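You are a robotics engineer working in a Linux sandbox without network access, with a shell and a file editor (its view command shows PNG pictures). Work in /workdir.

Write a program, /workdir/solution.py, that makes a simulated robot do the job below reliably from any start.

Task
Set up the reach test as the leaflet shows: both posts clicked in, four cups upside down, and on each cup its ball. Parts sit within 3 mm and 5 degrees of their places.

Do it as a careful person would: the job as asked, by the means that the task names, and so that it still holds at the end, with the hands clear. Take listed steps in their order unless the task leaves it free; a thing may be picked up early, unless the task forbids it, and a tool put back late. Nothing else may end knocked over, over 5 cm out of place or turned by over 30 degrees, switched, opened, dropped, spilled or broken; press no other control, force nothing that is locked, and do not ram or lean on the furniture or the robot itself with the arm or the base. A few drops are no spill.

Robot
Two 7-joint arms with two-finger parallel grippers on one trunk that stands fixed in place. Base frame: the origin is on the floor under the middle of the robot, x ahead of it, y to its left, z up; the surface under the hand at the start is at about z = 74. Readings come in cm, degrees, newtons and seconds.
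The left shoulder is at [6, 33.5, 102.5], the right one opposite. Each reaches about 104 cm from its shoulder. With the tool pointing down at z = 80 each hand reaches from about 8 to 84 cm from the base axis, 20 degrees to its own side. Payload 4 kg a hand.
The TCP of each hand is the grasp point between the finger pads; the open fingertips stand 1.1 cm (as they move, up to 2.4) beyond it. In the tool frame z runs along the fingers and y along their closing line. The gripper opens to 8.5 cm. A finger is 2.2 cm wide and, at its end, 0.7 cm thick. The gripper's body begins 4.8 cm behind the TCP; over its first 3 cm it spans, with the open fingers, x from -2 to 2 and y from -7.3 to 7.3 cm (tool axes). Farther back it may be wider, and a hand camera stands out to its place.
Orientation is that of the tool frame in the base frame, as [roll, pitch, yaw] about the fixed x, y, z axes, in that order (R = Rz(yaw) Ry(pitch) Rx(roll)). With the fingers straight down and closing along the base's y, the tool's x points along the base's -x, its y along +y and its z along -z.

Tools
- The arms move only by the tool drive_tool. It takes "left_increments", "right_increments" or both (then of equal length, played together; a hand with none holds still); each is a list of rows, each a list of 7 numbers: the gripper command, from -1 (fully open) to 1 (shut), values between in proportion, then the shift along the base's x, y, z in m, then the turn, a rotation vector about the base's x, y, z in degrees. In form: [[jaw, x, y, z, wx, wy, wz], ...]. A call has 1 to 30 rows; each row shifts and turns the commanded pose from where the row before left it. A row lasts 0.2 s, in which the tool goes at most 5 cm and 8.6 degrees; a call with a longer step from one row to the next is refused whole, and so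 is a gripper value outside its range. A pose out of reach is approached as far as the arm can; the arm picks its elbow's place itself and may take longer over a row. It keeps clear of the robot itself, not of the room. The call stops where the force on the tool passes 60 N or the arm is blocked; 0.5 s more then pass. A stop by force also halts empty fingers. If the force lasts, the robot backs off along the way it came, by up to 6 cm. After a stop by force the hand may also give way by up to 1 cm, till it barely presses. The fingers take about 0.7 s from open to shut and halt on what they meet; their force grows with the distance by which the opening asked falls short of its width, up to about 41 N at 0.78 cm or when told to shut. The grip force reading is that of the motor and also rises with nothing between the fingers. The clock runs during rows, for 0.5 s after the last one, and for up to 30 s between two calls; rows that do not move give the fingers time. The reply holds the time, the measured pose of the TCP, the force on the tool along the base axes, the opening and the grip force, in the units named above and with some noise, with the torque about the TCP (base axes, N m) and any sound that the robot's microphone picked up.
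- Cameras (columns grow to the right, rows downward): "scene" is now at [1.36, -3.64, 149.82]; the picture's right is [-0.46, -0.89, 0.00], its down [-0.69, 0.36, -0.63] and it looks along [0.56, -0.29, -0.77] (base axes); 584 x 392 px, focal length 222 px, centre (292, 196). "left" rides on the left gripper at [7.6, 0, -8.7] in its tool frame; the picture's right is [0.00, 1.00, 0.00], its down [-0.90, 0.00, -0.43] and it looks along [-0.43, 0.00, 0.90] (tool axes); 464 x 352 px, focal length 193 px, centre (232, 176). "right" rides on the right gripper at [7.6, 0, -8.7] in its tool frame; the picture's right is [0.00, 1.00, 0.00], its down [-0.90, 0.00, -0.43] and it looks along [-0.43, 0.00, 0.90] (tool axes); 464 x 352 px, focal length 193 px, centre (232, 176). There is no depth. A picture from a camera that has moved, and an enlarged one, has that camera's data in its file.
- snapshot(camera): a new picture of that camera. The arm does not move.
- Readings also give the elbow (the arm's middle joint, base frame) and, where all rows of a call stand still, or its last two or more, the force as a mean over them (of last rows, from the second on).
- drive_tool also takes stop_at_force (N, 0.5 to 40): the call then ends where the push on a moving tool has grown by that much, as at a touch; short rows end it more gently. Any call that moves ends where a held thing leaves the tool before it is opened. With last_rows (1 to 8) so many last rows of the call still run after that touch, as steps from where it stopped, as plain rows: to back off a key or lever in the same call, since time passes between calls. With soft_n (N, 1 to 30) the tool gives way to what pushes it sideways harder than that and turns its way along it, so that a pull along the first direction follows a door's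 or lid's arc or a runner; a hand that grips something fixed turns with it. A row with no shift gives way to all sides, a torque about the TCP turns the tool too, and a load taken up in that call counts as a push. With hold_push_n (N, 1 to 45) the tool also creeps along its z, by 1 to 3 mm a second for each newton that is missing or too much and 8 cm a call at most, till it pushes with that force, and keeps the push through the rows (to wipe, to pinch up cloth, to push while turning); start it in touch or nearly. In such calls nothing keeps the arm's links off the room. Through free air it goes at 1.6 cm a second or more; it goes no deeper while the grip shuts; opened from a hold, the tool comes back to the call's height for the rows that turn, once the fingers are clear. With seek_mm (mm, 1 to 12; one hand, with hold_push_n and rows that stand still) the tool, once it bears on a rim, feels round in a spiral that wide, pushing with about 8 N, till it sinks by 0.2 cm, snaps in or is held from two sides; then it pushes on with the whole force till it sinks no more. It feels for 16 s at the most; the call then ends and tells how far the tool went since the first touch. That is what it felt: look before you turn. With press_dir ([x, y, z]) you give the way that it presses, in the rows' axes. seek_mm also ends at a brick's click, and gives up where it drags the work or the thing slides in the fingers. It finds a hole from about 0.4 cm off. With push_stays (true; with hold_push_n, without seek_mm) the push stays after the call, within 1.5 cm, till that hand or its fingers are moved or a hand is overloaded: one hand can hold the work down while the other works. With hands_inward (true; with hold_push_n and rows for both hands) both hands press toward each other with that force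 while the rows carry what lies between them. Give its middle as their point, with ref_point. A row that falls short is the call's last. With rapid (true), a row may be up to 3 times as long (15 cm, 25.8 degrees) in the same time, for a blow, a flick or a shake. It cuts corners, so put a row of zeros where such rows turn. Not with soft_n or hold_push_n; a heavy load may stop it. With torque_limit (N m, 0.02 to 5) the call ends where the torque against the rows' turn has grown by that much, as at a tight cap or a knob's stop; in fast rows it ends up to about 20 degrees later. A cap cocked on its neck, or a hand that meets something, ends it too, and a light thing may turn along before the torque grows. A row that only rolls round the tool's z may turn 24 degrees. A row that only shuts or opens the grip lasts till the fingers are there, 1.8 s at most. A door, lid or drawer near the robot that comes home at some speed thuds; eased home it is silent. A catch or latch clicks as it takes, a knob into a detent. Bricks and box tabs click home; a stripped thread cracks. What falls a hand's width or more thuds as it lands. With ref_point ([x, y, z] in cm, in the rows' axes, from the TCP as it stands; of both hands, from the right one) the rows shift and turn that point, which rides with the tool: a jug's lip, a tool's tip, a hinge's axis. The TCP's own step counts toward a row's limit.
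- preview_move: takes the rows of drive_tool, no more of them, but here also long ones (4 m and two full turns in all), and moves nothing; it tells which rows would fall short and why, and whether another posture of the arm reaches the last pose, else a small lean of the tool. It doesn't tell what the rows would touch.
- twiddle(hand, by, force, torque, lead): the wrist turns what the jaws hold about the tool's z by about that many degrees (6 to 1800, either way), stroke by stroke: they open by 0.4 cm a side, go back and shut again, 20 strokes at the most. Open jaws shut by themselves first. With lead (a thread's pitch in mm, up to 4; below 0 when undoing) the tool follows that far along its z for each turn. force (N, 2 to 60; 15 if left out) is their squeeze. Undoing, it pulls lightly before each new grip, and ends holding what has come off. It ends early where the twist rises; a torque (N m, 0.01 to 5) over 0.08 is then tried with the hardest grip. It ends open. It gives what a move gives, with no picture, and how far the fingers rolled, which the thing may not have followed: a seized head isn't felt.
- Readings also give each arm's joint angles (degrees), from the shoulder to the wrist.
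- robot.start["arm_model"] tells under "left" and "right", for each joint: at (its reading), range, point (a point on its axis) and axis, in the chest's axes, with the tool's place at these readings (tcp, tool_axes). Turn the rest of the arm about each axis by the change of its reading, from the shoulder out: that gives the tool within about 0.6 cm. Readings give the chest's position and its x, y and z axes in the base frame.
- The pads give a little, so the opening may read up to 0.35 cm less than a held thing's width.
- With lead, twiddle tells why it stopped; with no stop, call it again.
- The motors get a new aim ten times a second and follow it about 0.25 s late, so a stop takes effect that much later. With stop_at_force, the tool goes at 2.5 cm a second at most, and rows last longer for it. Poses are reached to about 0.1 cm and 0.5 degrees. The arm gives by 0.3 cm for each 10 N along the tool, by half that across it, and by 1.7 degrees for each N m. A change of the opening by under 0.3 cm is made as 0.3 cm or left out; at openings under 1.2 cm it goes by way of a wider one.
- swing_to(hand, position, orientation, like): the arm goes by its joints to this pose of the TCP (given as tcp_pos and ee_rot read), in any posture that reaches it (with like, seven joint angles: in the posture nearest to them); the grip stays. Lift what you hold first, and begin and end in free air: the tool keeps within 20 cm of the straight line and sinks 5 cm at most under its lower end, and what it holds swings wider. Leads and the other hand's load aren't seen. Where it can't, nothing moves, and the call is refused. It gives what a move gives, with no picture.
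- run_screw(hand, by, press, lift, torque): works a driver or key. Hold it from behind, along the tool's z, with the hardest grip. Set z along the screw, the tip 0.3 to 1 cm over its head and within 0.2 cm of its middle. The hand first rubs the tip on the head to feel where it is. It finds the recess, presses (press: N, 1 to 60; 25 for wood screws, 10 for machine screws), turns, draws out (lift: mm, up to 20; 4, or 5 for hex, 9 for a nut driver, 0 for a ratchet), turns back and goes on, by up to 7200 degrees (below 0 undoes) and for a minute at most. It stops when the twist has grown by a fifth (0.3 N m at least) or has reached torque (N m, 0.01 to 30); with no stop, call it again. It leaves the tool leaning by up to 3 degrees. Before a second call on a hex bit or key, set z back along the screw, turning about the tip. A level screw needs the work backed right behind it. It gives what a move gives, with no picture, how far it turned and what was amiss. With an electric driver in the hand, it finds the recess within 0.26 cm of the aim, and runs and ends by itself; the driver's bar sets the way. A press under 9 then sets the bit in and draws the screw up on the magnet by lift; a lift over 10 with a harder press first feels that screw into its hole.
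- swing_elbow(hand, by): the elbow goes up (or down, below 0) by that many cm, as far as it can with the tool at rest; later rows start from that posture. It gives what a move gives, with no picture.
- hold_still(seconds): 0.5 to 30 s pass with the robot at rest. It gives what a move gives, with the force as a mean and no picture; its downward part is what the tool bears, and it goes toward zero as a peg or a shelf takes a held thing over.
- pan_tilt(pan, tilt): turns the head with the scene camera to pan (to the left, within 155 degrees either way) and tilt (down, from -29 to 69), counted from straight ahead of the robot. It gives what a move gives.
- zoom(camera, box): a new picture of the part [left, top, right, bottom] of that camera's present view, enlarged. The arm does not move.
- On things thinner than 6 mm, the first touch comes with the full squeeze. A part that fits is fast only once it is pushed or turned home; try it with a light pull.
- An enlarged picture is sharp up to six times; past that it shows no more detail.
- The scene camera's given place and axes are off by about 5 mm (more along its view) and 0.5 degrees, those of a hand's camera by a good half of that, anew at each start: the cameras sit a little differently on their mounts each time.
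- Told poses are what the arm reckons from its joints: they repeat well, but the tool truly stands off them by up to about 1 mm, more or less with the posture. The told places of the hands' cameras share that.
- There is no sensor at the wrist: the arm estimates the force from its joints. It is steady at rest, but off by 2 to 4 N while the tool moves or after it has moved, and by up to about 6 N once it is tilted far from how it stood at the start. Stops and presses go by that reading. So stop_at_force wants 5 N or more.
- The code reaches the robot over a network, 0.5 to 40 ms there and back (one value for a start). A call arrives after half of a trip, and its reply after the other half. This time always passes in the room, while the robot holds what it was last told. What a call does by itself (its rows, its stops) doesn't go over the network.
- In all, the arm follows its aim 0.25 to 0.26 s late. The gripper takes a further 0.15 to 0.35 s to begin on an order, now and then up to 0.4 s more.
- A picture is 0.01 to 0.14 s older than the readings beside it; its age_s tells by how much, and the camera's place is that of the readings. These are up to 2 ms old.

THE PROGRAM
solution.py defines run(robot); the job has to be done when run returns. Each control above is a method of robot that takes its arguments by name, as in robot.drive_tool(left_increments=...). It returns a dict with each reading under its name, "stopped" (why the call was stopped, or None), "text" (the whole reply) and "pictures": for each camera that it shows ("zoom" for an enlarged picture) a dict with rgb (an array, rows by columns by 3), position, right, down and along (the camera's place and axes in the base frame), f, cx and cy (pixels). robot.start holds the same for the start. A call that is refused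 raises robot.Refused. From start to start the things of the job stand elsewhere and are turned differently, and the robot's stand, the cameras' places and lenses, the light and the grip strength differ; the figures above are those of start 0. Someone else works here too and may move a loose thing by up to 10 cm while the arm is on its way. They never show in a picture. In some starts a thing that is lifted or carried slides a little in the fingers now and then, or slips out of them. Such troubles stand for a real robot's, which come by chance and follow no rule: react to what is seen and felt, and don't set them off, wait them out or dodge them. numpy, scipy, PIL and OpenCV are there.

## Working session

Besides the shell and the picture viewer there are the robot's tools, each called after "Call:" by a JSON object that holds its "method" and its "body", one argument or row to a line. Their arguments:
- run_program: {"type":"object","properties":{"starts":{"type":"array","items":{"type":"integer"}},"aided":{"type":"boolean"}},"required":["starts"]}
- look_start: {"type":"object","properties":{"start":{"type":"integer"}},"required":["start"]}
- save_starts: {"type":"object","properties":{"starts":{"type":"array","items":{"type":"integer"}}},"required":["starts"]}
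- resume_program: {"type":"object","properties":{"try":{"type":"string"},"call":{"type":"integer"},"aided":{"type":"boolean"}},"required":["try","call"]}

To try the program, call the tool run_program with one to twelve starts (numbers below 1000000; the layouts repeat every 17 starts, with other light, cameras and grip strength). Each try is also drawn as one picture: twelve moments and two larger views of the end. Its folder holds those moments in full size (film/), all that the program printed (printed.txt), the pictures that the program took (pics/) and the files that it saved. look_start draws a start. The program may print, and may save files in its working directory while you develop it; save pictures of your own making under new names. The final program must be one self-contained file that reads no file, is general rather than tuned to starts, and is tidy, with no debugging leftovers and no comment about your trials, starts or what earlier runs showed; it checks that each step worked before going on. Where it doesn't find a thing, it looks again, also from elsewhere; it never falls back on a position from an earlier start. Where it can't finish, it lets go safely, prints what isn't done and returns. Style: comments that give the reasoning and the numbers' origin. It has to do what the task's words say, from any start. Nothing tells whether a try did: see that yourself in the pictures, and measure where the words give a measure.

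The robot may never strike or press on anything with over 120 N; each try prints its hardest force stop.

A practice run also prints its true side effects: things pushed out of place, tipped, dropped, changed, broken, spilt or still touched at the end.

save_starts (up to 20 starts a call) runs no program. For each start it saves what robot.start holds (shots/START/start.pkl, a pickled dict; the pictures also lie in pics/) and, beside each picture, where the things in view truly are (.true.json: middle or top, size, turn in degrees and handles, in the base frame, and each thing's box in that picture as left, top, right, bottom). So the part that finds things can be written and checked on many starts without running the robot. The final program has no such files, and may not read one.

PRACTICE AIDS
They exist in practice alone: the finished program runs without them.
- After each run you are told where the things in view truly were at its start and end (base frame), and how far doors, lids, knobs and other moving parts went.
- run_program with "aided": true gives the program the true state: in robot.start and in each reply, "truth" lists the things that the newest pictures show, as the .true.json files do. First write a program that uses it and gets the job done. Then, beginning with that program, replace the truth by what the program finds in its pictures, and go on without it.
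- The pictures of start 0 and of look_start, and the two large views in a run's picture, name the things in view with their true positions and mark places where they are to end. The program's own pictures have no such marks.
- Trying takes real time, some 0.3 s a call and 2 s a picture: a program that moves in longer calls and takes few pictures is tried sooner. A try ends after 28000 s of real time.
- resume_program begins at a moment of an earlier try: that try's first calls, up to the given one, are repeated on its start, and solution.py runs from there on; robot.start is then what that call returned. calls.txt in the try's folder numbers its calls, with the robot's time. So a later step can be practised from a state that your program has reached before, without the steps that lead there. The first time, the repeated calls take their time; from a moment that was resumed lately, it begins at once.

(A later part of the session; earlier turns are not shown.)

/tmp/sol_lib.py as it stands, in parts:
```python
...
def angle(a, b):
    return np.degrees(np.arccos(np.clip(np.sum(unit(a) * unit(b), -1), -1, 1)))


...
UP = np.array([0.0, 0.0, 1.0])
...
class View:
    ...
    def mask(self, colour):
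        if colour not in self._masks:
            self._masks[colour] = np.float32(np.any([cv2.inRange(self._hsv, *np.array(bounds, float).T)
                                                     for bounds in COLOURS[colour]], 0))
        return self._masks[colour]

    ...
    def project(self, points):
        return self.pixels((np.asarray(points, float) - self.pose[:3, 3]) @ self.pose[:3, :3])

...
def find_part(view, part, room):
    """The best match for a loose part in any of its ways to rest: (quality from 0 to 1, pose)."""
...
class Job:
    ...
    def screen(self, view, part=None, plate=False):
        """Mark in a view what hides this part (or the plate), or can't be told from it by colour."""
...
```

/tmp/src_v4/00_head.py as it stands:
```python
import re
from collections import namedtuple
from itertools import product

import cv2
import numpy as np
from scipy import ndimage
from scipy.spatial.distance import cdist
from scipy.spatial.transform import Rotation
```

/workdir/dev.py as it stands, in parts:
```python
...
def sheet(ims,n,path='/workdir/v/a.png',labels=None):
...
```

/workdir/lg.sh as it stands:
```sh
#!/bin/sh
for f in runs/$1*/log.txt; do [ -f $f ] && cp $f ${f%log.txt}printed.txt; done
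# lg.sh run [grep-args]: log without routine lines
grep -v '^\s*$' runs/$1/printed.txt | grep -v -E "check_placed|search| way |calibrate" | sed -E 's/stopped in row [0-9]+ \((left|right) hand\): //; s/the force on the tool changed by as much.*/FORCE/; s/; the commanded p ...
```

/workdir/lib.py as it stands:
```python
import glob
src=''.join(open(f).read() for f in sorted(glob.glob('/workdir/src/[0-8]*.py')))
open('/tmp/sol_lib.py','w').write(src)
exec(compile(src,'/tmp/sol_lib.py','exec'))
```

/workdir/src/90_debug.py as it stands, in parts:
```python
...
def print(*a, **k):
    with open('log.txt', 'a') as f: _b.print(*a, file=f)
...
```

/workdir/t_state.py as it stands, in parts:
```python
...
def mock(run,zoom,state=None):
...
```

```bash
cd /workdir && ./lg.sh 052_start227 | grep -v "fit#" | sed -n '/Inject drop black/,$p' | cut -c1-130 | head -34; ls runs/052_start227/pics | grep -E "^(19|2[0-9]).*zoom.png" | tr '\n' ' '; python - <<'E'
from dev import *
fs=[f for f in sorted(glob.glob('runs/052_start227/pics/*_zoom.png')) if int(os.path.basename(f)[:3])>=190]
ims=[(os.path.basename(f)[:3],np.array(Image.open(f).convert('RGB'))) for f in fs]
ims=[(n,i) for n,i in ims if i.shape[1]==584][:8]
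sheet([cv2.resize(i,None,fx=.75,fy=.75,interpolation=cv2.INTER_AREA) for _,i in ims],4,labels=[n for n,_ in ims])
E
```

```text
[193 355s] Inject drop black cup [ 59.38 -19.05 93.36]
[194 356s] drive_tool right z 93.37 F [-0.5, 1.1, 1.4] stopped: None ['heard: thud']
[196 359s] grip 3.24 -> 3.25 F 0.1 (0.0)
Black cup: injected.
[203 376s] choose black cup at [ 59.14 -11.28 77.03] tilt 102 seated=True cost inf (5.9)
[203 376s] best_shove cost inf (1.2)
[203 376s] choose yellow cup at [59.22 -8.5 82.82] tilt 0 seated=False cost 8.0 left [59.31 -7.88 83.91] roll -98 lean 30 sw 0 (12
[203 376s] choose yellow cup at [59.22 -8.5 82.82] tilt 0 seated=False cost 8.0 left [59.31 -7.88 83.91] roll -98 lean 30 sw 0 (12
[213 426s] grip 3.57 -> 3.72 F 6.7 (0.0)
[214 428s] grip 3.26 -> 3.64 F 15.0 (0.0)
[216 431s] carry aside to [32. -8. 77.23] tilt 0 [32.56 -7.66 84.26] roll -151 lean 29 (0.5)
[219 435s] drive_tool left z 78.37 F [-1.1, 0.0, 1.3] stopped: None []
[225 448s] survey missing ['black cup'] (2.3)
[227 448s] choose black cup at [ 54.32 -30.81 75.84] tilt 102 seated=False cost inf (5.9)
[227 448s] best_shove cost 20.4 right [ 53.34 -25.7 78.19] roll -165 lean 30 push [ 1.55 -5.8 0. ] (1.0)
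[228 461s] grip 0.00 -> 0.0 F 24.2 (0.0)
[238 483s] choose black cup at [ 57.77 -11.44 77.02] tilt 102 seated=False cost inf (5.9)
[238 483s] best_shove cost 41.6 right [53.02 -8.59 79.41] roll 45 lean 15 push [ 2.83 -2.83 -0. ] (1.2)
[239 492s] grip 0.00 -> 0.0 F 23.8 (0.0)
[253 530s] choose black cup at [ 57.85 -11.5 77.02] tilt 102 seated=False cost inf (6.0)
[253 530s] best_shove cost inf (1.2)
Yellow cup: there is no room to grasp it or to push it free.
[255 530s] choose black cup at [ 57.82 -11.64 77.02] tilt 102 seated=False cost inf (5.7)
[255 530s] best_shove cost inf (1.2)
Yellow cup: there is no room to grasp it or to push it free.
[257 530s] choose black cup at [ 57.6 -11.16 77.02] tilt 102 seated=False cost inf (6.1)
[257 530s] best_shove cost inf (1.2)
Yellow cup: there is no room to grasp it or to push it free.
[259 530s] survey missing ['black cup'] (2.0)
[260 530s] choose black cup at [49.79 -8.81 75.34] tilt 180 seated=False cost inf (6.3)
[260 530s] choose pink ball at [ 42.86 -12.87 76.02] tilt 0 seated=False cost 5.8 right [ 43.12 -12.73 77.11] roll -152 lean 15 sw
[260 530s] choose pink ball at [ 42.86 -12.87 76.02] tilt 0 seated=False cost 5.8 right [ 43.12 -12.73 77.11] roll -152 lean 15 sw
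[268 598s] grip 3.10 -> 3.39 F 14.5 (0.0)
[270 601s] Inject drop pink ball [ 32.55 -20.12 83.01]
190_zoom.png 196_zoom.png 200_zoom.png 203_zoom.png 211_zoom.png 212_zoom.png 219_zoom.png 223_zoom.png 238_zoom.png 239_zoom.png 246_zoom.png 249_zoom.png 255_zoom.png 262_zoom.png 263_zoom.png 264_zoom.png 265_zoom.png 276_zoom.png 277_zoom.png 293_zoom.png 294_zoom.png 295_zoom.png 296_zoom.png 297_zoom.png 299_zoom.png 
```

View /workdir/v/a.png

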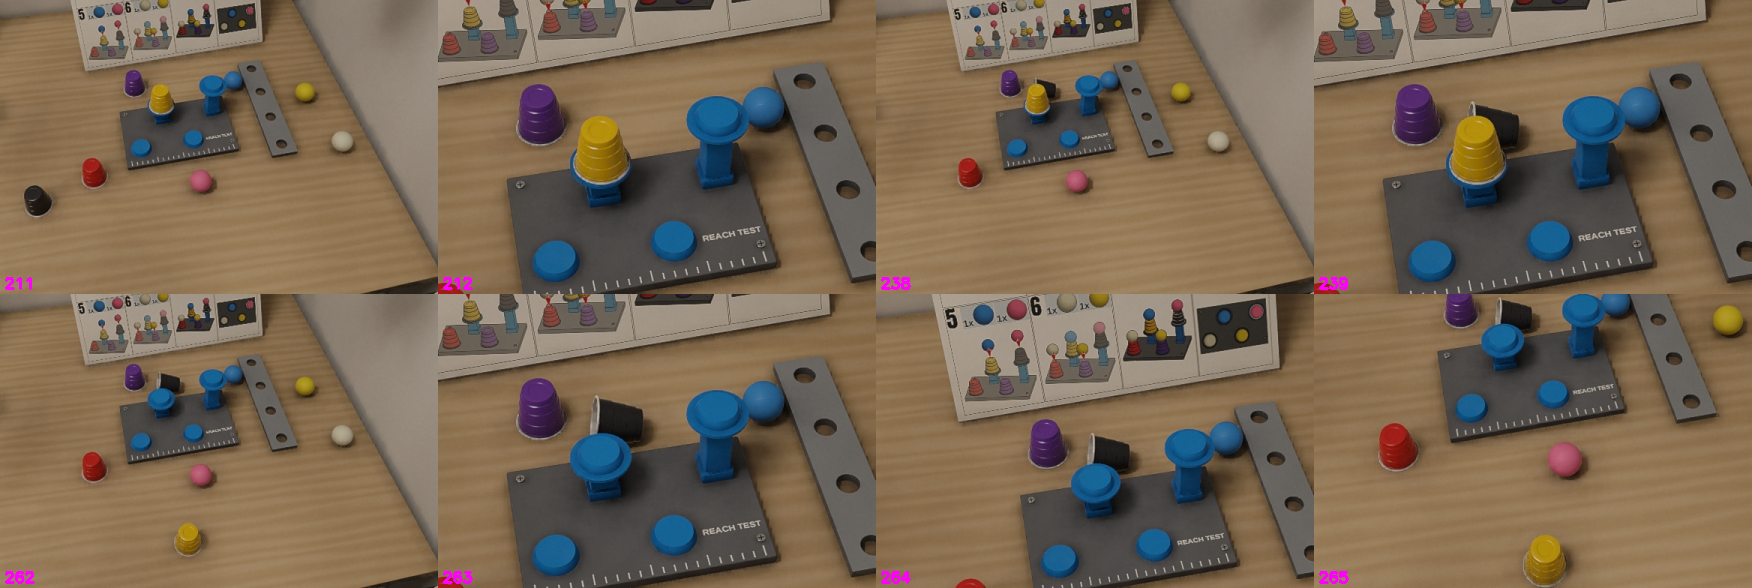

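```bash
cd /workdir && cat > t_black.py <<'E'
from t_state import *
np.set_printoptions(precision=2)
def show(run,zoom,state,k,tag=''):
    j=mock(run,zoom,state); p=j.parts[k]; v=j.overviews[0]; p.pose=None; j.screen(v,p)
    q,pl=find_part(v,p,j.planner.room); print(run,zoom,p.name,round(q,2),None if pl is None else (pl[:3,3],angle(pl[:3,2],UP).round()))
    im=np.uint8(np.clip(v.rgb*255,0,255)); m=im.copy(); m[v.mask(p.colour)>0]=(255,0,0); m[v.mask('pale')*(1-v.mask(p.colour))>0]=(0,255,255); m[v.hidden>0]//=2
    return j,v,[cv2.resize(i[40:240,130:400],None,fx=2.5,fy=2.5,interpolation=cv2.INTER_NEAREST) for i in (im,m)]
if __name__=='__main__':
    j,v,a=show('runs/052_start227','262',225,3); j2,v2,b=show('runs/052_start227','238',203,3)
    sheet(a,2)
    for name,P in (('plate',[55,-8.4,75.2]),('plate2',[59,-13.5,75.2]),('cup',[66,-11,77.5])):
        u=np.int32(v.project(P)); print(name,v._hsv[u[1]-2:u[1]+3,u[0]-2:u[0]+3].reshape(-1,3).mean(0))
E
python t_black.py
```

```text
runs/052_start227 262 black cup 0.0 None
runs/052_start227 238 black cup 0.55 (array([ 59.14, -11.28,  77.03]), np.float64(102.0))
plate [216.92   0.08   0.4 ]
plate2 [222.34   0.08   0.4 ]
cup [28.66  0.05  0.16]
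```

View /workdir/v/a.png

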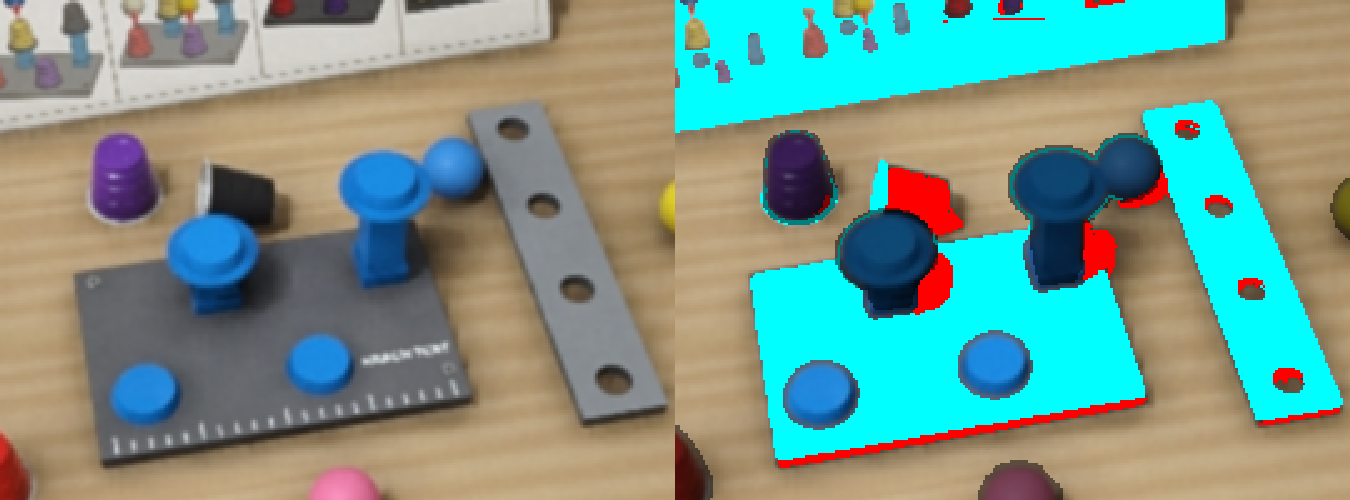

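```bash
cd /workdir && ls && cat t_black.py && cat src/35_find.py
```

```text
__pycache__
base.py
body.py
dev.py
dims.py
ed.py
inject.txt
lg.sh
lib.py
mk.sh
pics
pk.py
resume.txt
runs
sel.py
sh.py
shots
solution.py
src
start0
stats.py
t_all.py
t_black.py
t_err.py
t_fall.py
t_find.py
t_fit.py
t_grip.py
t_held.py
t_leg.py
t_plan.py
t_prof.py
t_seq.py
t_show.py
t_state.py
t_survey.py
t_white.py
tr.sh
v
from t_state import *
np.set_printoptions(precision=2)
def show(run,zoom,state,k,tag=''):
    j=mock(run,zoom,state); p=j.parts[k]; v=j.overviews[0]; p.pose=None; j.screen(v,p)
    q,pl=find_part(v,p,j.planner.room); print(run,zoom,p.name,round(q,2),None if pl is None else (pl[:3,3],angle(pl[:3,2],UP).round()))
    im=np.uint8(np.clip(v.rgb*255,0,255)); m=im.copy(); m[v.mask(p.colour)>0]=(255,0,0); m[v.mask('pale')*(1-v.mask(p.colour))>0]=(0,255,255); m[v.hidden>0]//=2
    return j,v,[cv2.resize(i[40:240,130:400],None,fx=2.5,fy=2.5,interpolation=cv2.INTER_NEAREST) for i in (im,m)]
if __name__=='__main__':
    j,v,a=show('runs/052_start227','262',225,3); j2,v2,b=show('runs/052_start227','238',203,3)
    sheet(a,2)
    for name,P in (('plate',[55,-8.4,75.2]),('plate2',[59,-13.5,75.2]),('cup',[66,-11,77.5])):
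        u=np.int32(v.project(P)); print(name,v._hsv[u[1]-2:u[1]+3,u[0]-2:u[0]+3].reshape(-1,3).mean(0))


# ---------------------------------------------------------------- finding things

def fit_resting(view, solids, colours, place, reach, propped=False):
    """Refine the pose of a resting thing: it may have slid and turned but, unless it is propped on
    something, hardly risen or tipped."""
    def moved(x):
        return pose(place[:3, 3] + x[:3], turn(x[3:]) @ place[:3, :3])

    rise, tip = (1, 12) if propped else (0.2 * reach, 2 * reach)
    x, support, visible = fit([view], solids, colours, lambda x, view: np.linalg.inv(view.pose) @ moved(x),
                              [reach, reach, rise, tip, tip, 15], reach)
    return moved(x), support, visible


def fit_fallen(view, part, place, level, plain):
    """A part that fell may lie rolled, or propped on an edge. Such a fit near this place, or None:
    being freer, it must have clearly more support than the `plain` fit had."""
    if plain > 0.8 or part.shape is BALL:
        return None
    best, needed = None, max(plain + 0.15, 0.75)
    across = unit(np.cross(UP, place[:3, 2]))
    for tip, roll in product((0, 20, -20), (0, 30, -30) if part.shape.kind == "post" else (0,)):
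        start = pose(place[:3, 3], turn(tip * across) @ place[:3, :3] @ about(2, roll))
        fitted, support, visible = fit_resting(view, *part.look(start, view), start, 1.0, propped=True)
        lowest = apply(fitted, part.shape.hull)[:, 2].min()
        if support > needed and visible > 0.5 and -0.5 < lowest - level < 3:
            best, needed = (fitted, support, visible), support
    return best


def find_plate(view, level):
    """The plate, by its four blue seats on grey. Its ruler faces the worker."""
    top = level + PLATE_THICK
    blue = np.float32(from_above([view], lambda v: v.mask("blue"), top + 0.6))
    grey = np.float32(from_above([view], lambda v: v.mask("grey"), top))
    offsets = np.stack(np.mgrid[-56:57, -56:57], -1) * CELL
    best = (0, None)
    for heading in range(-45, 46, 3):
        local = offsets @ about(2, heading)[:2, :2]
        gap = np.linalg.norm(local[:, :, None] - (SOCKETS + BOSSES), axis=-1).min(-1)
        seats, slab = gap < 1.7, (gap > 2.6) & (np.abs(local) < PLATE_HALF).all(-1)
        score = cv2.filter2D(blue, -1, seats / seats.sum()) * cv2.filter2D(grey, -1, slab / slab.sum())
        cell = np.unravel_index(score.argmax(), score.shape)
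        if score[cell] > best[0]:
            best = (score[cell], pose([*GRID[cell], top], about(2, heading)))
    if best[0] < 0.25:
        return None
    place, support, _ = fit_resting(view, PLATE_BLUE, ("blue",), best[1], 0.6)
    level_place = pose(view.on_level(view.project(place[:3, 3]), top), about(2, heading_of(place[:3, 0])))
    return level_place if support > 0.5 else None


def slide(view, part, place, box):
    """Slide the part's silhouette, its origin within a box (left, top, width, height), to where it
    has the part's colours inside and others in a ring around: (score up to 1, pose)."""
    solids = part.look(place, view)[0]
    inside = view.silhouette(solids, place)
    ring = view.silhouette(solids, place, 0.5) - inside
    mouth = view.silhouette(solids[len(part.shape.solids):], place)
    wall = inside - mouth
    if not (wall.any() and ring.any()):
        return 0.0, place
    x, y, w, h = cv2.boundingRect(ring)
    origin = view.project(place[:3, 3]) - [x, y]
    cut = np.float32([[1, 0, int(origin[0]) - box[0]], [0, 1, int(origin[1]) - box[1]]])
    share = min(mouth.sum() / inside.sum(), 0.6)
    scores = 0
    for colour, area, weight in ((part.colour, wall, 1 - share), ("pale", mouth, share),
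                                 (part.colour, ring, -1)):
        if weight:
            votes = (2 * view.mask(colour) - 1) * (view.hidden == 0)
            votes = cv2.warpAffine(votes, cut, (box[2] + w, box[3] + h))
            template = np.float32(area[y:y + h, x:x + w]) / np.float32(area.sum())
            scores += weight / 2 * cv2.matchTemplate(votes, template, cv2.TM_CCORR)
    _, score, _, at = cv2.minMaxLoc(scores)
    return score, pose(view.on_level(np.add(at, box[:2]) + origin % 1, place[2, 3]), place[:3, :3])


def find_part(view, part, room):
    """The best match for a loose part in any of its ways to rest: (quality from 0 to 1, pose)."""
    shape = part.shape
    pixels = np.dstack(np.indices(view.hidden.shape)[::-1])
    possible = (view.hidden == 0) & room.open_table(view.on_level(pixels, room.level + 2))
    _, _, stats, middles = cv2.connectedComponentsWithStats(np.uint8(view.mask(part.colour) * possible))
    matches = []
    for stat, middle in zip(stats[1:], middles[1:]):
        spot = view.on_level(middle, room.level + 2)
        scale = view.f / np.linalg.norm(spot - view.pose[:3, 3])
        # Seen into its mouth, a cup shows only a sliver of its colour, up to 2 cm off its middle.
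        least, margin = (0.5, int(2 * scale)) if shape is CUP else (3, 0)
        if stat[cv2.CC_STAT_AREA] < least * scale ** 2:
            continue
        box = stat[:4] + margin * np.array([-1, -1, 2, 2])
        for tilt in shape.rests:
            lying = 0 < tilt < 180
            for heading in range(0, 360, 15) if lying else (0, 30, 60) if shape.kind == "post" else (0,):
                matches.append(slide(view, part, shape.resting(spot, room.floor(spot), heading, tilt), box))
    matches = sorted(matches, key=lambda match: -match[0])[:6]
    fits = [(score, fit_resting(view, *part.look(place, view), place, 0.6)) for score, place in matches]
    plain = max((result[1] for _, result in fits), default=0)
    fits += [(score, fit_fallen(view, part, place, room.level, plain))
             for score, place in matches[:3] if score > 0.2]
    found = [((score + result[1]) / 2, result[0]) for score, result in fits
             if result and score + result[1] > 1 and result[2] > 0.35 and room.open_table(result[0][:3, 3])]
    return max(found, key=lambda result: result[0], default=(0.0, None))
```

```bash
cd /workdir && cat src/00_head.py src/15_shapes.py src/20_view.py
```

```text
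"""Set up the reach test: two posts clicked into the plate, four cups upside down, a ball on each.

The program knows the kit's shapes, but not where anything is. It first fits the plate's place and
the cameras' mounts to views of the plate. Then it repeats, in the leaflet's order:

1. With both arms aside, find all parts from the head, and check those that are already placed.
2. Choose the hand, grasp and elbow posture with the most room, both for picking and for placing.
   A part that can't go straight to its seat is first pushed free, or put down in a better way.
3. Look again from above the part and with the fingers round it, then grip it.
4. Over the seat, measure the part in the hand and the seat in one picture, lower it gently and
   look again. Only then is a post pressed home and tried with a light pull, or the rest let go.

Whatever goes wrong (a part has moved, slid or fallen) leads back to step 1.
Units are cm, degrees and newtons; poses are 4 x 4 matrices in the base frame.
"""
import re
from collections import namedtuple
from itertools import cycle, product

import cv2
import numpy as np
from scipy import ndimage
from scipy.spatial.distance import cdist
from scipy.spatial.transform import Rotation


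# ---------------------------------------------------------------- the kit (cm, measured in pictures)

def lathe(profile, at=(0, 0), sides=48):
    """Corners of a convex solid of revolution from (radius, z) pairs."""
    a = np.arange(sides) * 2 * np.pi / sides
    return np.concatenate([np.c_[at[0] + r * np.cos(a), at[1] + r * np.sin(a), np.full(sides, z)]
                           for r, z in profile])


def square(profile, at=(0, 0), bevel=0.06):
    """Corners of a square bar with bevelled edges from (half width, z) pairs."""
    return np.array([[at[0] + i * (r - bevel * k), at[1] + j * (r - bevel * (1 - k)), z]
                     for r, z in profile for i in (-1, 1) for j in (-1, 1) for k in (0, 1)])


class Shape:
    """A part as it stands when placed, z up. Its origin is the point on its axis where it is
    gripped, `foot` above its lower end; the heights that are given count from that end.

    solids: convex pieces of what shows in the part's colour; bulk: (radius, from, to) cylinders that
    enclose it; twins: the turns that leave it alike; rests: the tilts in which it can rest on the
    table; seat: where the next part stands on it; waist: where it is gripped when its top is down;
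    width: the most that it measures between the pads; depth: how far the fingertips reach past its
    axis; squeeze: how much less than its width the fingers are asked for (None: shut); give: the
    share by which it then flattens.
    """

    def __init__(self, kind, solids, bulk, twins, rests, foot, seat, waist, width, depth,
                 squeeze=None, give=0.0):
        self.kind, self.rests, self.foot, self.seat, self.waist = kind, rests, foot, seat - foot, waist - foot
        self.width, self.depth, self.squeeze, self.give = width, depth, squeeze, give
        self.twins = pose(np.zeros(3), twins.reshape(-1, 3, 3))
        self.solids = [solid - foot * UP for solid in solids]
        self.bulk = np.array(bulk, float) - [0, foot, foot]
        self.lip = [lathe([(2.42, 0), (2.5, 0.08), (2.42, 0.16)]) - foot * UP] if kind == "cup" else []
        self.hull = np.concatenate(self.solids + self.lip)

    def span(self, in_hand):
        """Its width between the 2.2 cm wide pads, when it lies so in the tool frame."""
        x, y, z = apply(in_hand, self.hull).T
        return np.ptp(y[(np.abs(x) < 1.1) & (z < fingertip(self.width))])

    def held(self, place, tool):
        """Its pose in the tool frame. A ball has no axis, so it is given the tool's."""
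        in_hand = np.linalg.inv(tool) @ place
        return pose(in_hand[:3, 3], POINT_DOWN) if self.kind == "ball" else in_hand

    def resting(self, xy, level, heading=0.0, tilt=0.0, roll=0.0):
        r = about(2, heading) @ about(1, tilt) @ about(2, roll)
        return pose([xy[0], xy[1], level - (self.hull @ r[2]).min()], r)

    def distance(self, place, points):
        local = (points - place[:3, 3]) @ place[:3, :3]
        if self.kind == "ball":
            return np.linalg.norm(local, axis=-1) - self.foot
        radius, z = np.hypot(local[..., 0], local[..., 1]), local[..., 2]
        return np.min([box_distance(radius - r, np.maximum(low - z, z - high))
                       for r, low, high in self.bulk], 0)

    def spheres(self):
        """(x, y, z, radius) rows that cover the part."""
        if self.kind == "ball":
            return np.array([[0, 0, 0, self.foot]])
        rings = lathe([(r - 0.3, z) for r, low, high in self.bulk for z in (low + 0.2, high - 0.2)], sides=8)
        return np.c_[rings, np.full(len(rings), 0.5)]


def box_distance(*beyond):
    """Signed distance to a box, from how far points lie beyond its faces along each axis."""
    beyond = np.array(beyond)
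    return np.linalg.norm(np.maximum(beyond, 0), axis=0) + np.minimum(beyond.max(0), 0)


def post_shape(h):
    """A 2 cm peg, a 2.4 cm shank, a 5.4 cm disc and a cone that centres the cup. Lying, it rests on
    the disc's rim and the peg's end."""
    return Shape("post",
                 [square([(0.86, 0), (1.0, 0.15), (1.0, 1.25)], bevel=0.0),
                  square([(1.13, 1.25), (1.19, 1.31), (1.19, h - 1.1)]),
                  lathe([(2.36, h - 1.31), (2.69, h - 1.1), (2.69, h - 0.8)]),
                  lathe([(2.1, h - 0.8), (1.69, h)])],
                 [(1.6, 0, h - 1.4), (2.7, h - 1.4, h - 0.8), (2.1, h - 0.8, h)], about(2, (0, 90, 180, 270)),
                 rests=(0, 90 - np.degrees(np.arctan(1.7 / (h - 1.25))), 180),
                 foot=h - 0.95, seat=h - 0.8, waist=h / 2 - 0.9, width=5.38, depth=1.5)


def slants(rolls, leans):
    """Rolls x leans of turns: the top tipped toward -x, then turned about z."""
    return about(2, rolls)[:, None] @ about(1, -np.asarray(leans))


ROLLS = np.arange(0, 360, 15)
SHORT_POST, TALL_POST = post_shape(5.2), post_shape(8.6)
# The ball sinks about 0.1 cm into the dimple in the 4.5 cm cup's bottom.
CUP = Shape("cup",
            [lathe([(np.interp(z, (0.1, 1.5, 3, 4.27, 4.42, 4.5), (2.23, 2.07, 1.82, 1.57, 1.5, 1.3)), z)
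                    for z in np.arange(0.1, 4.55, 0.1)])],
            [(2.5, 0, 0.3), (2.25, 0.3, 1.5), (2.05, 1.5, 3), (1.85, 3, 4.5)], about(2, ROLLS),
            rests=(0, 102, 180), foot=3.2, seat=4.4, waist=3.0, width=4.2, depth=1.0, squeeze=0.38, give=0.05)
BALL = Shape("ball",
             [lathe([(2 * np.sin(a), 2 - 2 * np.cos(a)) for a in np.linspace(0, np.pi, 21)], sides=40)],
             [(2, 0, 4)], slants(ROLLS, range(-30, 61, 15)),
             rests=(0,), foot=2.0, seat=4.0, waist=2.0, width=4.0, depth=1.15, squeeze=0.9, give=0.14)

TABLE_LEVEL = 74.0      # as told; the calibration refines it
# The plate's frame: origin in the middle of its top, x away from the ruler, y to the left.
PLATE_HALF, PLATE_THICK, SOCKET_DEPTH = (7.0, 11.0), 1.2, 1.22
SOCKETS, BOSSES = [(3.3, 2.6), (3.3, -7.8)], [(-3.3, 7.8), (-3.3, -2.6)]
PLATE_SLAB = np.array([[i * PLATE_HALF[0], j * PLATE_HALF[1], z]
                       for i in (-1, 1) for j in (-1, 1) for z in (0, -PLATE_THICK)])
PLATE_BLUE = ([square([(1.38, 0.0), (1.44, 0.06), (1.44, 1.17), (1.38, 1.23)], at) for at in SOCKETS]
              + [lathe([(2.05, -0.03), (1.79, 0.68)], at) for at in BOSSES])


class Part:
    def __init__(self, name, shape, colour, seat):
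        self.name, self.shape, self.colour = name, shape, colour
        self.seat = seat        # a place on the plate, or the part that it stands on
        self.pose = None        # where it was last seen
        self.placed = False
        self.redone = 0         # how often it was found out of its place
        self.troubles = 0       # how often a step with it failed
        self.shoves = 0         # how often it was pushed

    def goal(self, plate):
        if isinstance(self.seat, Part):
            return self.seat.goal(plate) @ pose((self.seat.shape.seat + self.shape.foot) * UP)
        return plate @ pose([*self.seat, self.shape.foot])

    def look(self, place, view):
        """Its solids and their colours from this view: a cup's lip and inside are pale."""
        shape, colours = self.shape, alike(self.colour)
        if shape.lip and (view.pose[:3, 3] - place[:3, 3]) @ place[:3, 2] < -shape.foot:
            return shape.solids + shape.lip, colours + ("pale",)
        return shape.solids, colours


def leaflet_steps():
    """The parts in the order of the leaflet's steps 2 to 6."""
    tall = Part("tall post", TALL_POST, "blue", SOCKETS[1])
    short = Part("short post", SHORT_POST, "blue", SOCKETS[0])
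    cups = {colour: Part(colour + " cup", CUP, colour, seat) for colour, seat in
            (("yellow", short), ("black", tall), ("red", BOSSES[0]), ("purple", BOSSES[1]))}
    balls = [Part(colour + " ball", BALL, colour, cups[cup]) for colour, cup in
             (("blue", "yellow"), ("pink", "black"), ("white", "red"), ("yellow", "purple"))]
    return [tall, short, *cups.values(), *balls]


# ---------------------------------------------------------------- the robot's bulk

FULL_OPEN = 8.53
CAMERA = pose([7.6, 0, -8.7], np.array([[0, 1, 0], [-0.903, 0, -0.43], [-0.43, 0, 0.903]]).T)


def fingertip(opening):
    """How far the tips stand beyond the TCP: they swing on 5.7 cm links, from 1.1 when open."""
    return np.sqrt(5.715 ** 2 - (opening / 2 - 0.5) ** 2) - 3.23


def hand_spheres(opening):
    """(x, y, z, radius) rows, tool frame, that cover the hand as the other hand's camera sees it."""
    y, tip = opening / 2, fingertip(opening)
    side = [(x, y + 0.35, tip - 0.33, 0.37) for x in (-0.8, -0.27, 0.27, 0.8)]                  # pad
    side += [(x, y + 0.6, tip - z, 0.65) for x in (-0.55, 0.55) for z in (1.1, 1.9, 2.7, 3.5)]
    for t in np.linspace(0, 1, 5):                                                              # links
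        side += [(x, y + 2.4 + t * (3.5 - y), tip - 5.2 - 4.5 * t, 1.0) for x in (-0.6, 0.6)]
        side += [(x, y + 0.8 + t * (0.5 - y), tip - 4.4 - t * (3.1 + tip), 0.9) for x in (-1.1, 0, 1.1)]
    side += [(0, 1.2, -6.8, 2.1), (0, 2.6, -8.6, 2.1),                                          # palm
             (-4.6, 0.8, -9.6, 2.0), (-4.6, 0.8, -11, 2.0), (5.9, 3, -15.2, 1.9)]               # boxes
    middle = [(8.1, 0, -9.9, 2.1), (5.2, 0, -11.4, 1.0), (5.9, 0, -15.2, 1.9)]                  # cameras
    middle += [(0, 0, z, 4.0) for z in (-12.5, -15.5, -19, -23, -27)]                           # wrist
    return np.r_[side, np.array(side) * [1, -1, 1, 1], middle]


def arm_spheres(arm, q):
    """Centres (... x n x 3) and radii of spheres that cover the links from the upper arm to the wrist."""
    elbow, wrist, _ = arm.forward(q)
    centres = ([arm.shoulder + t * (elbow - arm.shoulder) for t in (0.2, 0.4, 0.6, 0.8)]
               + [elbow + t * (wrist - elbow) for t in (0, 0.25, 0.5, 0.75, 1)])
    return np.stack(centres, -2), np.array([5.5, 5.5, 5.5, 6.5, 8.0, 6.5, 5.0, 5.0, 6.0])


# ---------------------------------------------------------------- pictures

# Hue (degrees), saturation and value ranges, once a camera's gains make the table top WOOD.
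WOOD = np.array([180, 155, 119]) / 255
COLOURS = {
    "blue": [((190, 235), (0.27, 1), (0.08, 9))],
    "red": [((-8, 14), (0.3, 1), (0.15, 9))],
    "pink": [((-40, -8), (0.25, 1), (0.2, 9))],
    "purple": [((250, 312), (0.25, 1), (0.1, 9))],
    "yellow": [((37, 65), (0.6, 1), (0.2, 9)), ((30, 65), (0.8, 1), (0.2, 9))],
    "white": [((36, 110), (0, 0.23), (0.45, 9))],
    "black": [((-45, 315), (0, 0.5), (0, 0.24)), ((10, 60), (0.25, 1), (0, 0.33))],     # it mirrors the wood
    "pale": [((-45, 315), (0, 0.19), (0, 9))],
    "grey": [((-45, 315), (0, 0.13), (0.28, 0.66))],
    "wood": [((22, 44), (0.21, 0.56), (0.27, 9))],
}


def alike(colour):
    """The colours that a part's rim may show: in the light from the wood, pink turns red."""
    return ("pink", "red") if colour in ("pink", "red") else (colour,)


def sample(image, uv):
    """Bilinear samples of an image at pixel positions (... x 2); NaN outside it."""
    flat = uv.reshape(-1, 2).astype(np.float32)
    padded = np.resize(flat, (-(-len(flat) // 1024) or 1, 1024, 2))     # remap wants a small grid
    out = cv2.remap(image, padded, None, cv2.INTER_LINEAR, borderValue=(np.nan,) * 3)
    return out.reshape((-1,) + image.shape[2:])[:len(flat)].reshape(uv.shape[:-1] + image.shape[2:])


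class View:
    """One picture with its camera: `told` as the robot gives it, `pose` with the mount's error."""

    def __init__(self, picture, gain=1.0, mount=np.eye(4)):
        axes = np.stack([picture["right"], picture["down"], picture["along"]], 1)
        self.told = pose(picture["position"], Rotation.from_matrix(axes).as_matrix())
        self.pose = self.told @ mount
        self.f, self.centre = picture["f"], np.array([picture["cx"], picture["cy"]]) - 0.5
        self.rgb = cv2.GaussianBlur(np.float32(picture["rgb"] * (gain / 255)), (0, 0), 0.8)
        self.size = np.array(self.rgb.shape[1::-1])
        self.hidden = np.zeros(self.rgb.shape[:2], np.uint8)    # where something is in the way
        self._hsv = cv2.cvtColor(self.rgb, cv2.COLOR_RGB2HSV)
        self._hsv[..., 0] = wrap(self._hsv[..., 0] - 135) + 135
        self._masks = {}

    def mask(self, colour):
        if colour not in self._masks:
            self._masks[colour] = np.float32(np.any([cv2.inRange(self._hsv, *np.array(bounds, float).T)
                                                     for bounds in COLOURS[colour]], 0))
        return self._masks[colour]

    def pixels(self, in_camera):
        return self.centre + self.f * in_camera[..., :2] / np.maximum(in_camera[..., 2:], 0.5)

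    def project(self, points):
        return self.pixels((np.asarray(points, float) - self.pose[:3, 3]) @ self.pose[:3, :3])

    def on_level(self, uv, z):
        """Where the pixels' rays meet the level z."""
        uv = np.asarray(uv, float)
        ray = np.concatenate([(uv - self.centre) / self.f, np.ones_like(uv[..., :1])], -1)
        ray = ray @ self.pose[:3, :3].T
        return self.pose[:3, 3] + ray * (z - self.pose[2, 3]) / np.minimum(ray[..., 2:], -1e-3)

    def silhouette(self, solids, place, grow=0.0):
        """Mask of the pixels that convex solids at this place cover, grown by `grow` cm."""
        out = np.zeros(self.hidden.shape, np.uint8)
        for solid in solids:
            local = apply(np.linalg.inv(self.pose) @ place, solid)
            local = local[local[:, 2] > 0.5]
            if len(local) > 2:
                hull = cv2.convexHull(np.int32(np.round(self.pixels(local))))
                cv2.fillConvexPoly(out, hull, 1)
                if grow:
                    width = min(int(2 * grow * self.f / local[:, 2].mean()) + 1, 200)
                    cv2.polylines(out, [hull], True, 1, width)
        return out

    def hide_spheres(self, centres, radii):
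        local = (centres - self.pose[:3, 3]) @ self.pose[:3, :3]
        across = unit(np.cross(local, UP + 1e-3))
        frames = np.stack([across, np.cross(unit(local), across), unit(local)], 1)
        for rim in local[:, None] + radii[:, None, None] * lathe([(1.05, 0)], sides=16) @ frames:
            if rim[:, 2].min() > 1:
                cv2.fillConvexPoly(self.hidden, np.int32(self.pixels(rim)), 1)

    def outline(self, solids, in_camera, spacing=4.0):
        """Points (model frame) along the silhouette of convex solids, and their outward normals."""
        hulls = []
        for solid in solids:
            uv = np.float32(self.pixels(apply(in_camera, solid)))
            order = cv2.convexHull(uv, returnPoints=False)[:, 0]
            corners, step = uv[order], np.roll(uv[order], -1, 0) - uv[order]
            hulls.append((solid[order], corners, step, unit(step[:, ::-1] * [1, -1])))
        points, normals = [], []
        for k, (vertices, corners, step, outward) in enumerate(hulls):
            run = np.r_[0, np.cumsum(np.linalg.norm(step, axis=1))]
            at = np.interp(np.linspace(0, run[-1], int(np.clip(run[-1] / spacing, 12, 300)), False)
                           + 1e-3, run, np.arange(len(run)))
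            side = np.minimum(at.astype(int), len(corners) - 1)
            part = (at - side)[:, None]
            uv = corners[side] + part * step[side]
            keep = np.ones(len(uv), bool)
            for _, other, _, out in hulls[:k] + hulls[k + 1:]:
                keep &= (uv @ out.T - np.sum(other * out, 1)).max(1) > 0.3
            points.append((vertices[side] * (1 - part) + np.roll(vertices, -1, 0)[side] * part)[keep])
            normals.append(outward[side][keep])
        return np.concatenate(points), np.concatenate(normals)

    def edges(self, colours, uv, normals, reach, scale):
        """How far along each normal the colours end (pixels, NaN if not within reach), and
        whether the place can be seen at all. `scale` is in pixels to a cm."""
        t = np.arange(-reach - 4.0, reach + 5)
        shown = np.where(self.hidden, np.float32(np.nan), np.max([self.mask(c) for c in colours], 0))
        inside = sample(shown, uv[:, None] + t[:, None] * normals[:, None])
        drop = np.nan_to_num(ndimage.correlate1d(inside, [1, 1, 1, 1, 0, -1, -1, -1, -1])[:, 4:-4]) / 4
        best = np.argmax(drop - 0.3 * np.abs(t[4:-4]) / reach, 1)
        rows = np.arange(len(uv))
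        # Sheen and shade move the mask's border by up to 1 mm; the edge is the steepest step near it.
        blur = 1.5 + 0.06 * scale
        around = np.arange(-np.ceil(2 * blur) - 1, np.ceil(2 * blur) + 1.1, 0.5)
        near = t[4:-4][best][:, None] + around
        rgb = sample(self.rgb, uv[:, None] + near[..., None] * normals[:, None])
        step = np.nan_to_num(np.linalg.norm(rgb[:, 4:] - rgb[:, :-4], axis=-1))
        peak = np.argmax((step * np.exp(-(around[2:-2] / blur) ** 2 / 2))[:, 2:-2], 1) + 2
        weight = np.maximum(step - 0.6 * step[rows, peak][:, None], 0) + 1e-9
        weight *= np.abs(np.arange(step.shape[1]) - peak[:, None]) <= 4
        offset = np.sum(weight * near[:, 2:-2], 1) / weight.sum(1)
        return np.where(drop[rows, best] > 0.6, offset, np.nan), np.isfinite(inside[:, reach:reach + 9]).all(1)

    def rim(self, uv, normals, reach):
        """As edges(), but blind to colour: the whole outline is shifted and grown till it meets the
        most sharp steps."""
        t = np.arange(-reach - 8.0, reach + 9)
        spots = uv[:, None] + t[:, None] * normals[:, None]
        hidden = ~(sample(np.float32(self.hidden), spots) == 0)
        rgb = np.log(np.nan_to_num(sample(self.rgb, spots)) + 0.05)
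        step = np.linalg.norm(ndimage.gaussian_filter(rgb, (0.7, 0.7, 0), order=(0, 1, 0)), axis=-1)
        # Against the steps around it, grain and soft shadows count about 1, a rim 2 to 4.
        sharp = step / (ndimage.uniform_filter1d(step, 17) + 0.002)
        sharp[ndimage.maximum_filter1d(hidden, 5)] = 0
        side, rows = np.linspace(-reach, reach, min(2 * reach + 1, 41)), np.arange(len(uv))
        moves = np.array(list(product(side, side, side[np.abs(side) <= reach / 4])))
        moves = moves[np.hypot(moves[:, 0], moves[:, 1]) <= reach]
        at = np.clip(np.rint(moves @ np.c_[normals, np.ones(len(uv))].T), -reach, reach).astype(int) + reach + 8
        near = at[np.minimum(sharp, 2.5)[rows, at].sum(1).argmax()][:, None] + np.arange(-3, 4)
        peak = near[rows, sharp[rows[:, None], near].argmax(1)]
        before, top, after = (step[rows, peak + k] for k in (-1, 0, 1))
        offset = t[peak] + np.clip((after - before) / np.maximum(4 * top - 2 * before - 2 * after, 1e-9), -1, 1)
        return np.where(sharp[rows, peak] > 1.6, offset, np.nan), ~hidden[:, reach + 4:reach + 13].any(1)


def fit(views, solids, colours, in_camera, spread, reach, start=0.0):
    """Fit a model's silhouette to the edges of its colours, in one or several views.

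    in_camera(x, view) gives the model's pose in that camera for parameters x, which are expected
    within `spread` of zero. Edges are first sought `reach` cm around, then ever nearer.
    Returns x, the share of the visible outline that lies on an edge, and the share that is visible.
    """
    spread = np.asarray(spread, float)
    x, support = np.zeros(len(spread)) + start, 0.0
    # The white ball takes on the hue and shade of all around it, so it has no colour to go by.
    # Sheen hides the colour at the rims of cups and balls; only the blue parts are matt.
    rounds = [(cm, colours != ("white",)) for cm in (reach, *np.geomspace(reach, 0.1, 5))]
    if colours[0] not in ("blue", "white"):
        rounds += [(0.3, False)] * ("pale" in colours) + [(0.15, False), (0.1, False)]
    for cm, by_colour in rounds:
        matches, visible, total = [], 0, 0
        for view in views:
            place = in_camera(x, view)
            points, normals = view.outline(solids, place)
            local = apply(place, points)
            uv, scale = view.pixels(local), view.f / max(np.median(local[:, 2]), 1)
            window = int(np.clip(cm * scale, 3, 90))
            offset, seen = (view.edges(colours, uv, normals, window + 2, scale) if by_colour
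                            else view.rim(uv, normals, window))
            visible, total = visible + seen.sum(), total + len(seen)
            ok = np.isfinite(offset)
            matches.append((view, points[ok], normals[ok], np.sum(uv * normals, 1)[ok] + offset[ok],
                            np.full(ok.sum(), window / 4), np.full(ok.sum(), max(1.2, 0.09 * scale))))

        def misses(x):
            return np.concatenate([np.sum(v.pixels(apply(in_camera(x, v), p)) * n, 1) - at
                                   for v, p, n, at, _, _ in matches])

        noise = np.concatenate([m[4] for m in matches])
        for _ in range(3):
            miss = misses(x)
            slope = np.stack([(misses(x + d) - miss) * 1e3 for d in np.diag(spread) / 1e3], 1)
            # Cauchy weights; neighbouring points err alike, so 4 of them count as one.
            weight = 1 / (noise ** 2 + miss ** 2) / 4
            x = x - spread * np.linalg.solve(slope.T * weight @ slope + np.eye(len(x)),
                                             slope.T @ (weight * miss) + x / spread)
        if cm < 0.11:
            on_edge = np.abs(misses(x)) < np.concatenate([m[5] for m in matches])
            support = max(support, min(on_edge.sum() / max(visible, 1), 1.0))
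            if support < 0.3 and "pale" not in colours:     # the plate is pale too
                break       # it isn't there, and chance edges mustn't make it seem so
    return x, support, visible / max(total, 1)


def nudge(x):
    """Pose from three shifts (cm) and three turns (degrees)."""
    return pose(x[:3], turn(x[3:6]))


def table_gain(picture, level):
    """Gains that turn this camera's view of the table top into WOOD."""
    view = View(picture)
    ahead = [[x, y, level] for x in range(30, 76) for y in range(-40, 31)]
    rgb = sample(view.rgb, view.project(ahead))
    r, g, b = rgb.T
    return WOOD / np.median(rgb[(r > 1.15 * b) & (g > 0.7 * r) & (g > 1.08 * b) & (r > 0.15)], 0)
```

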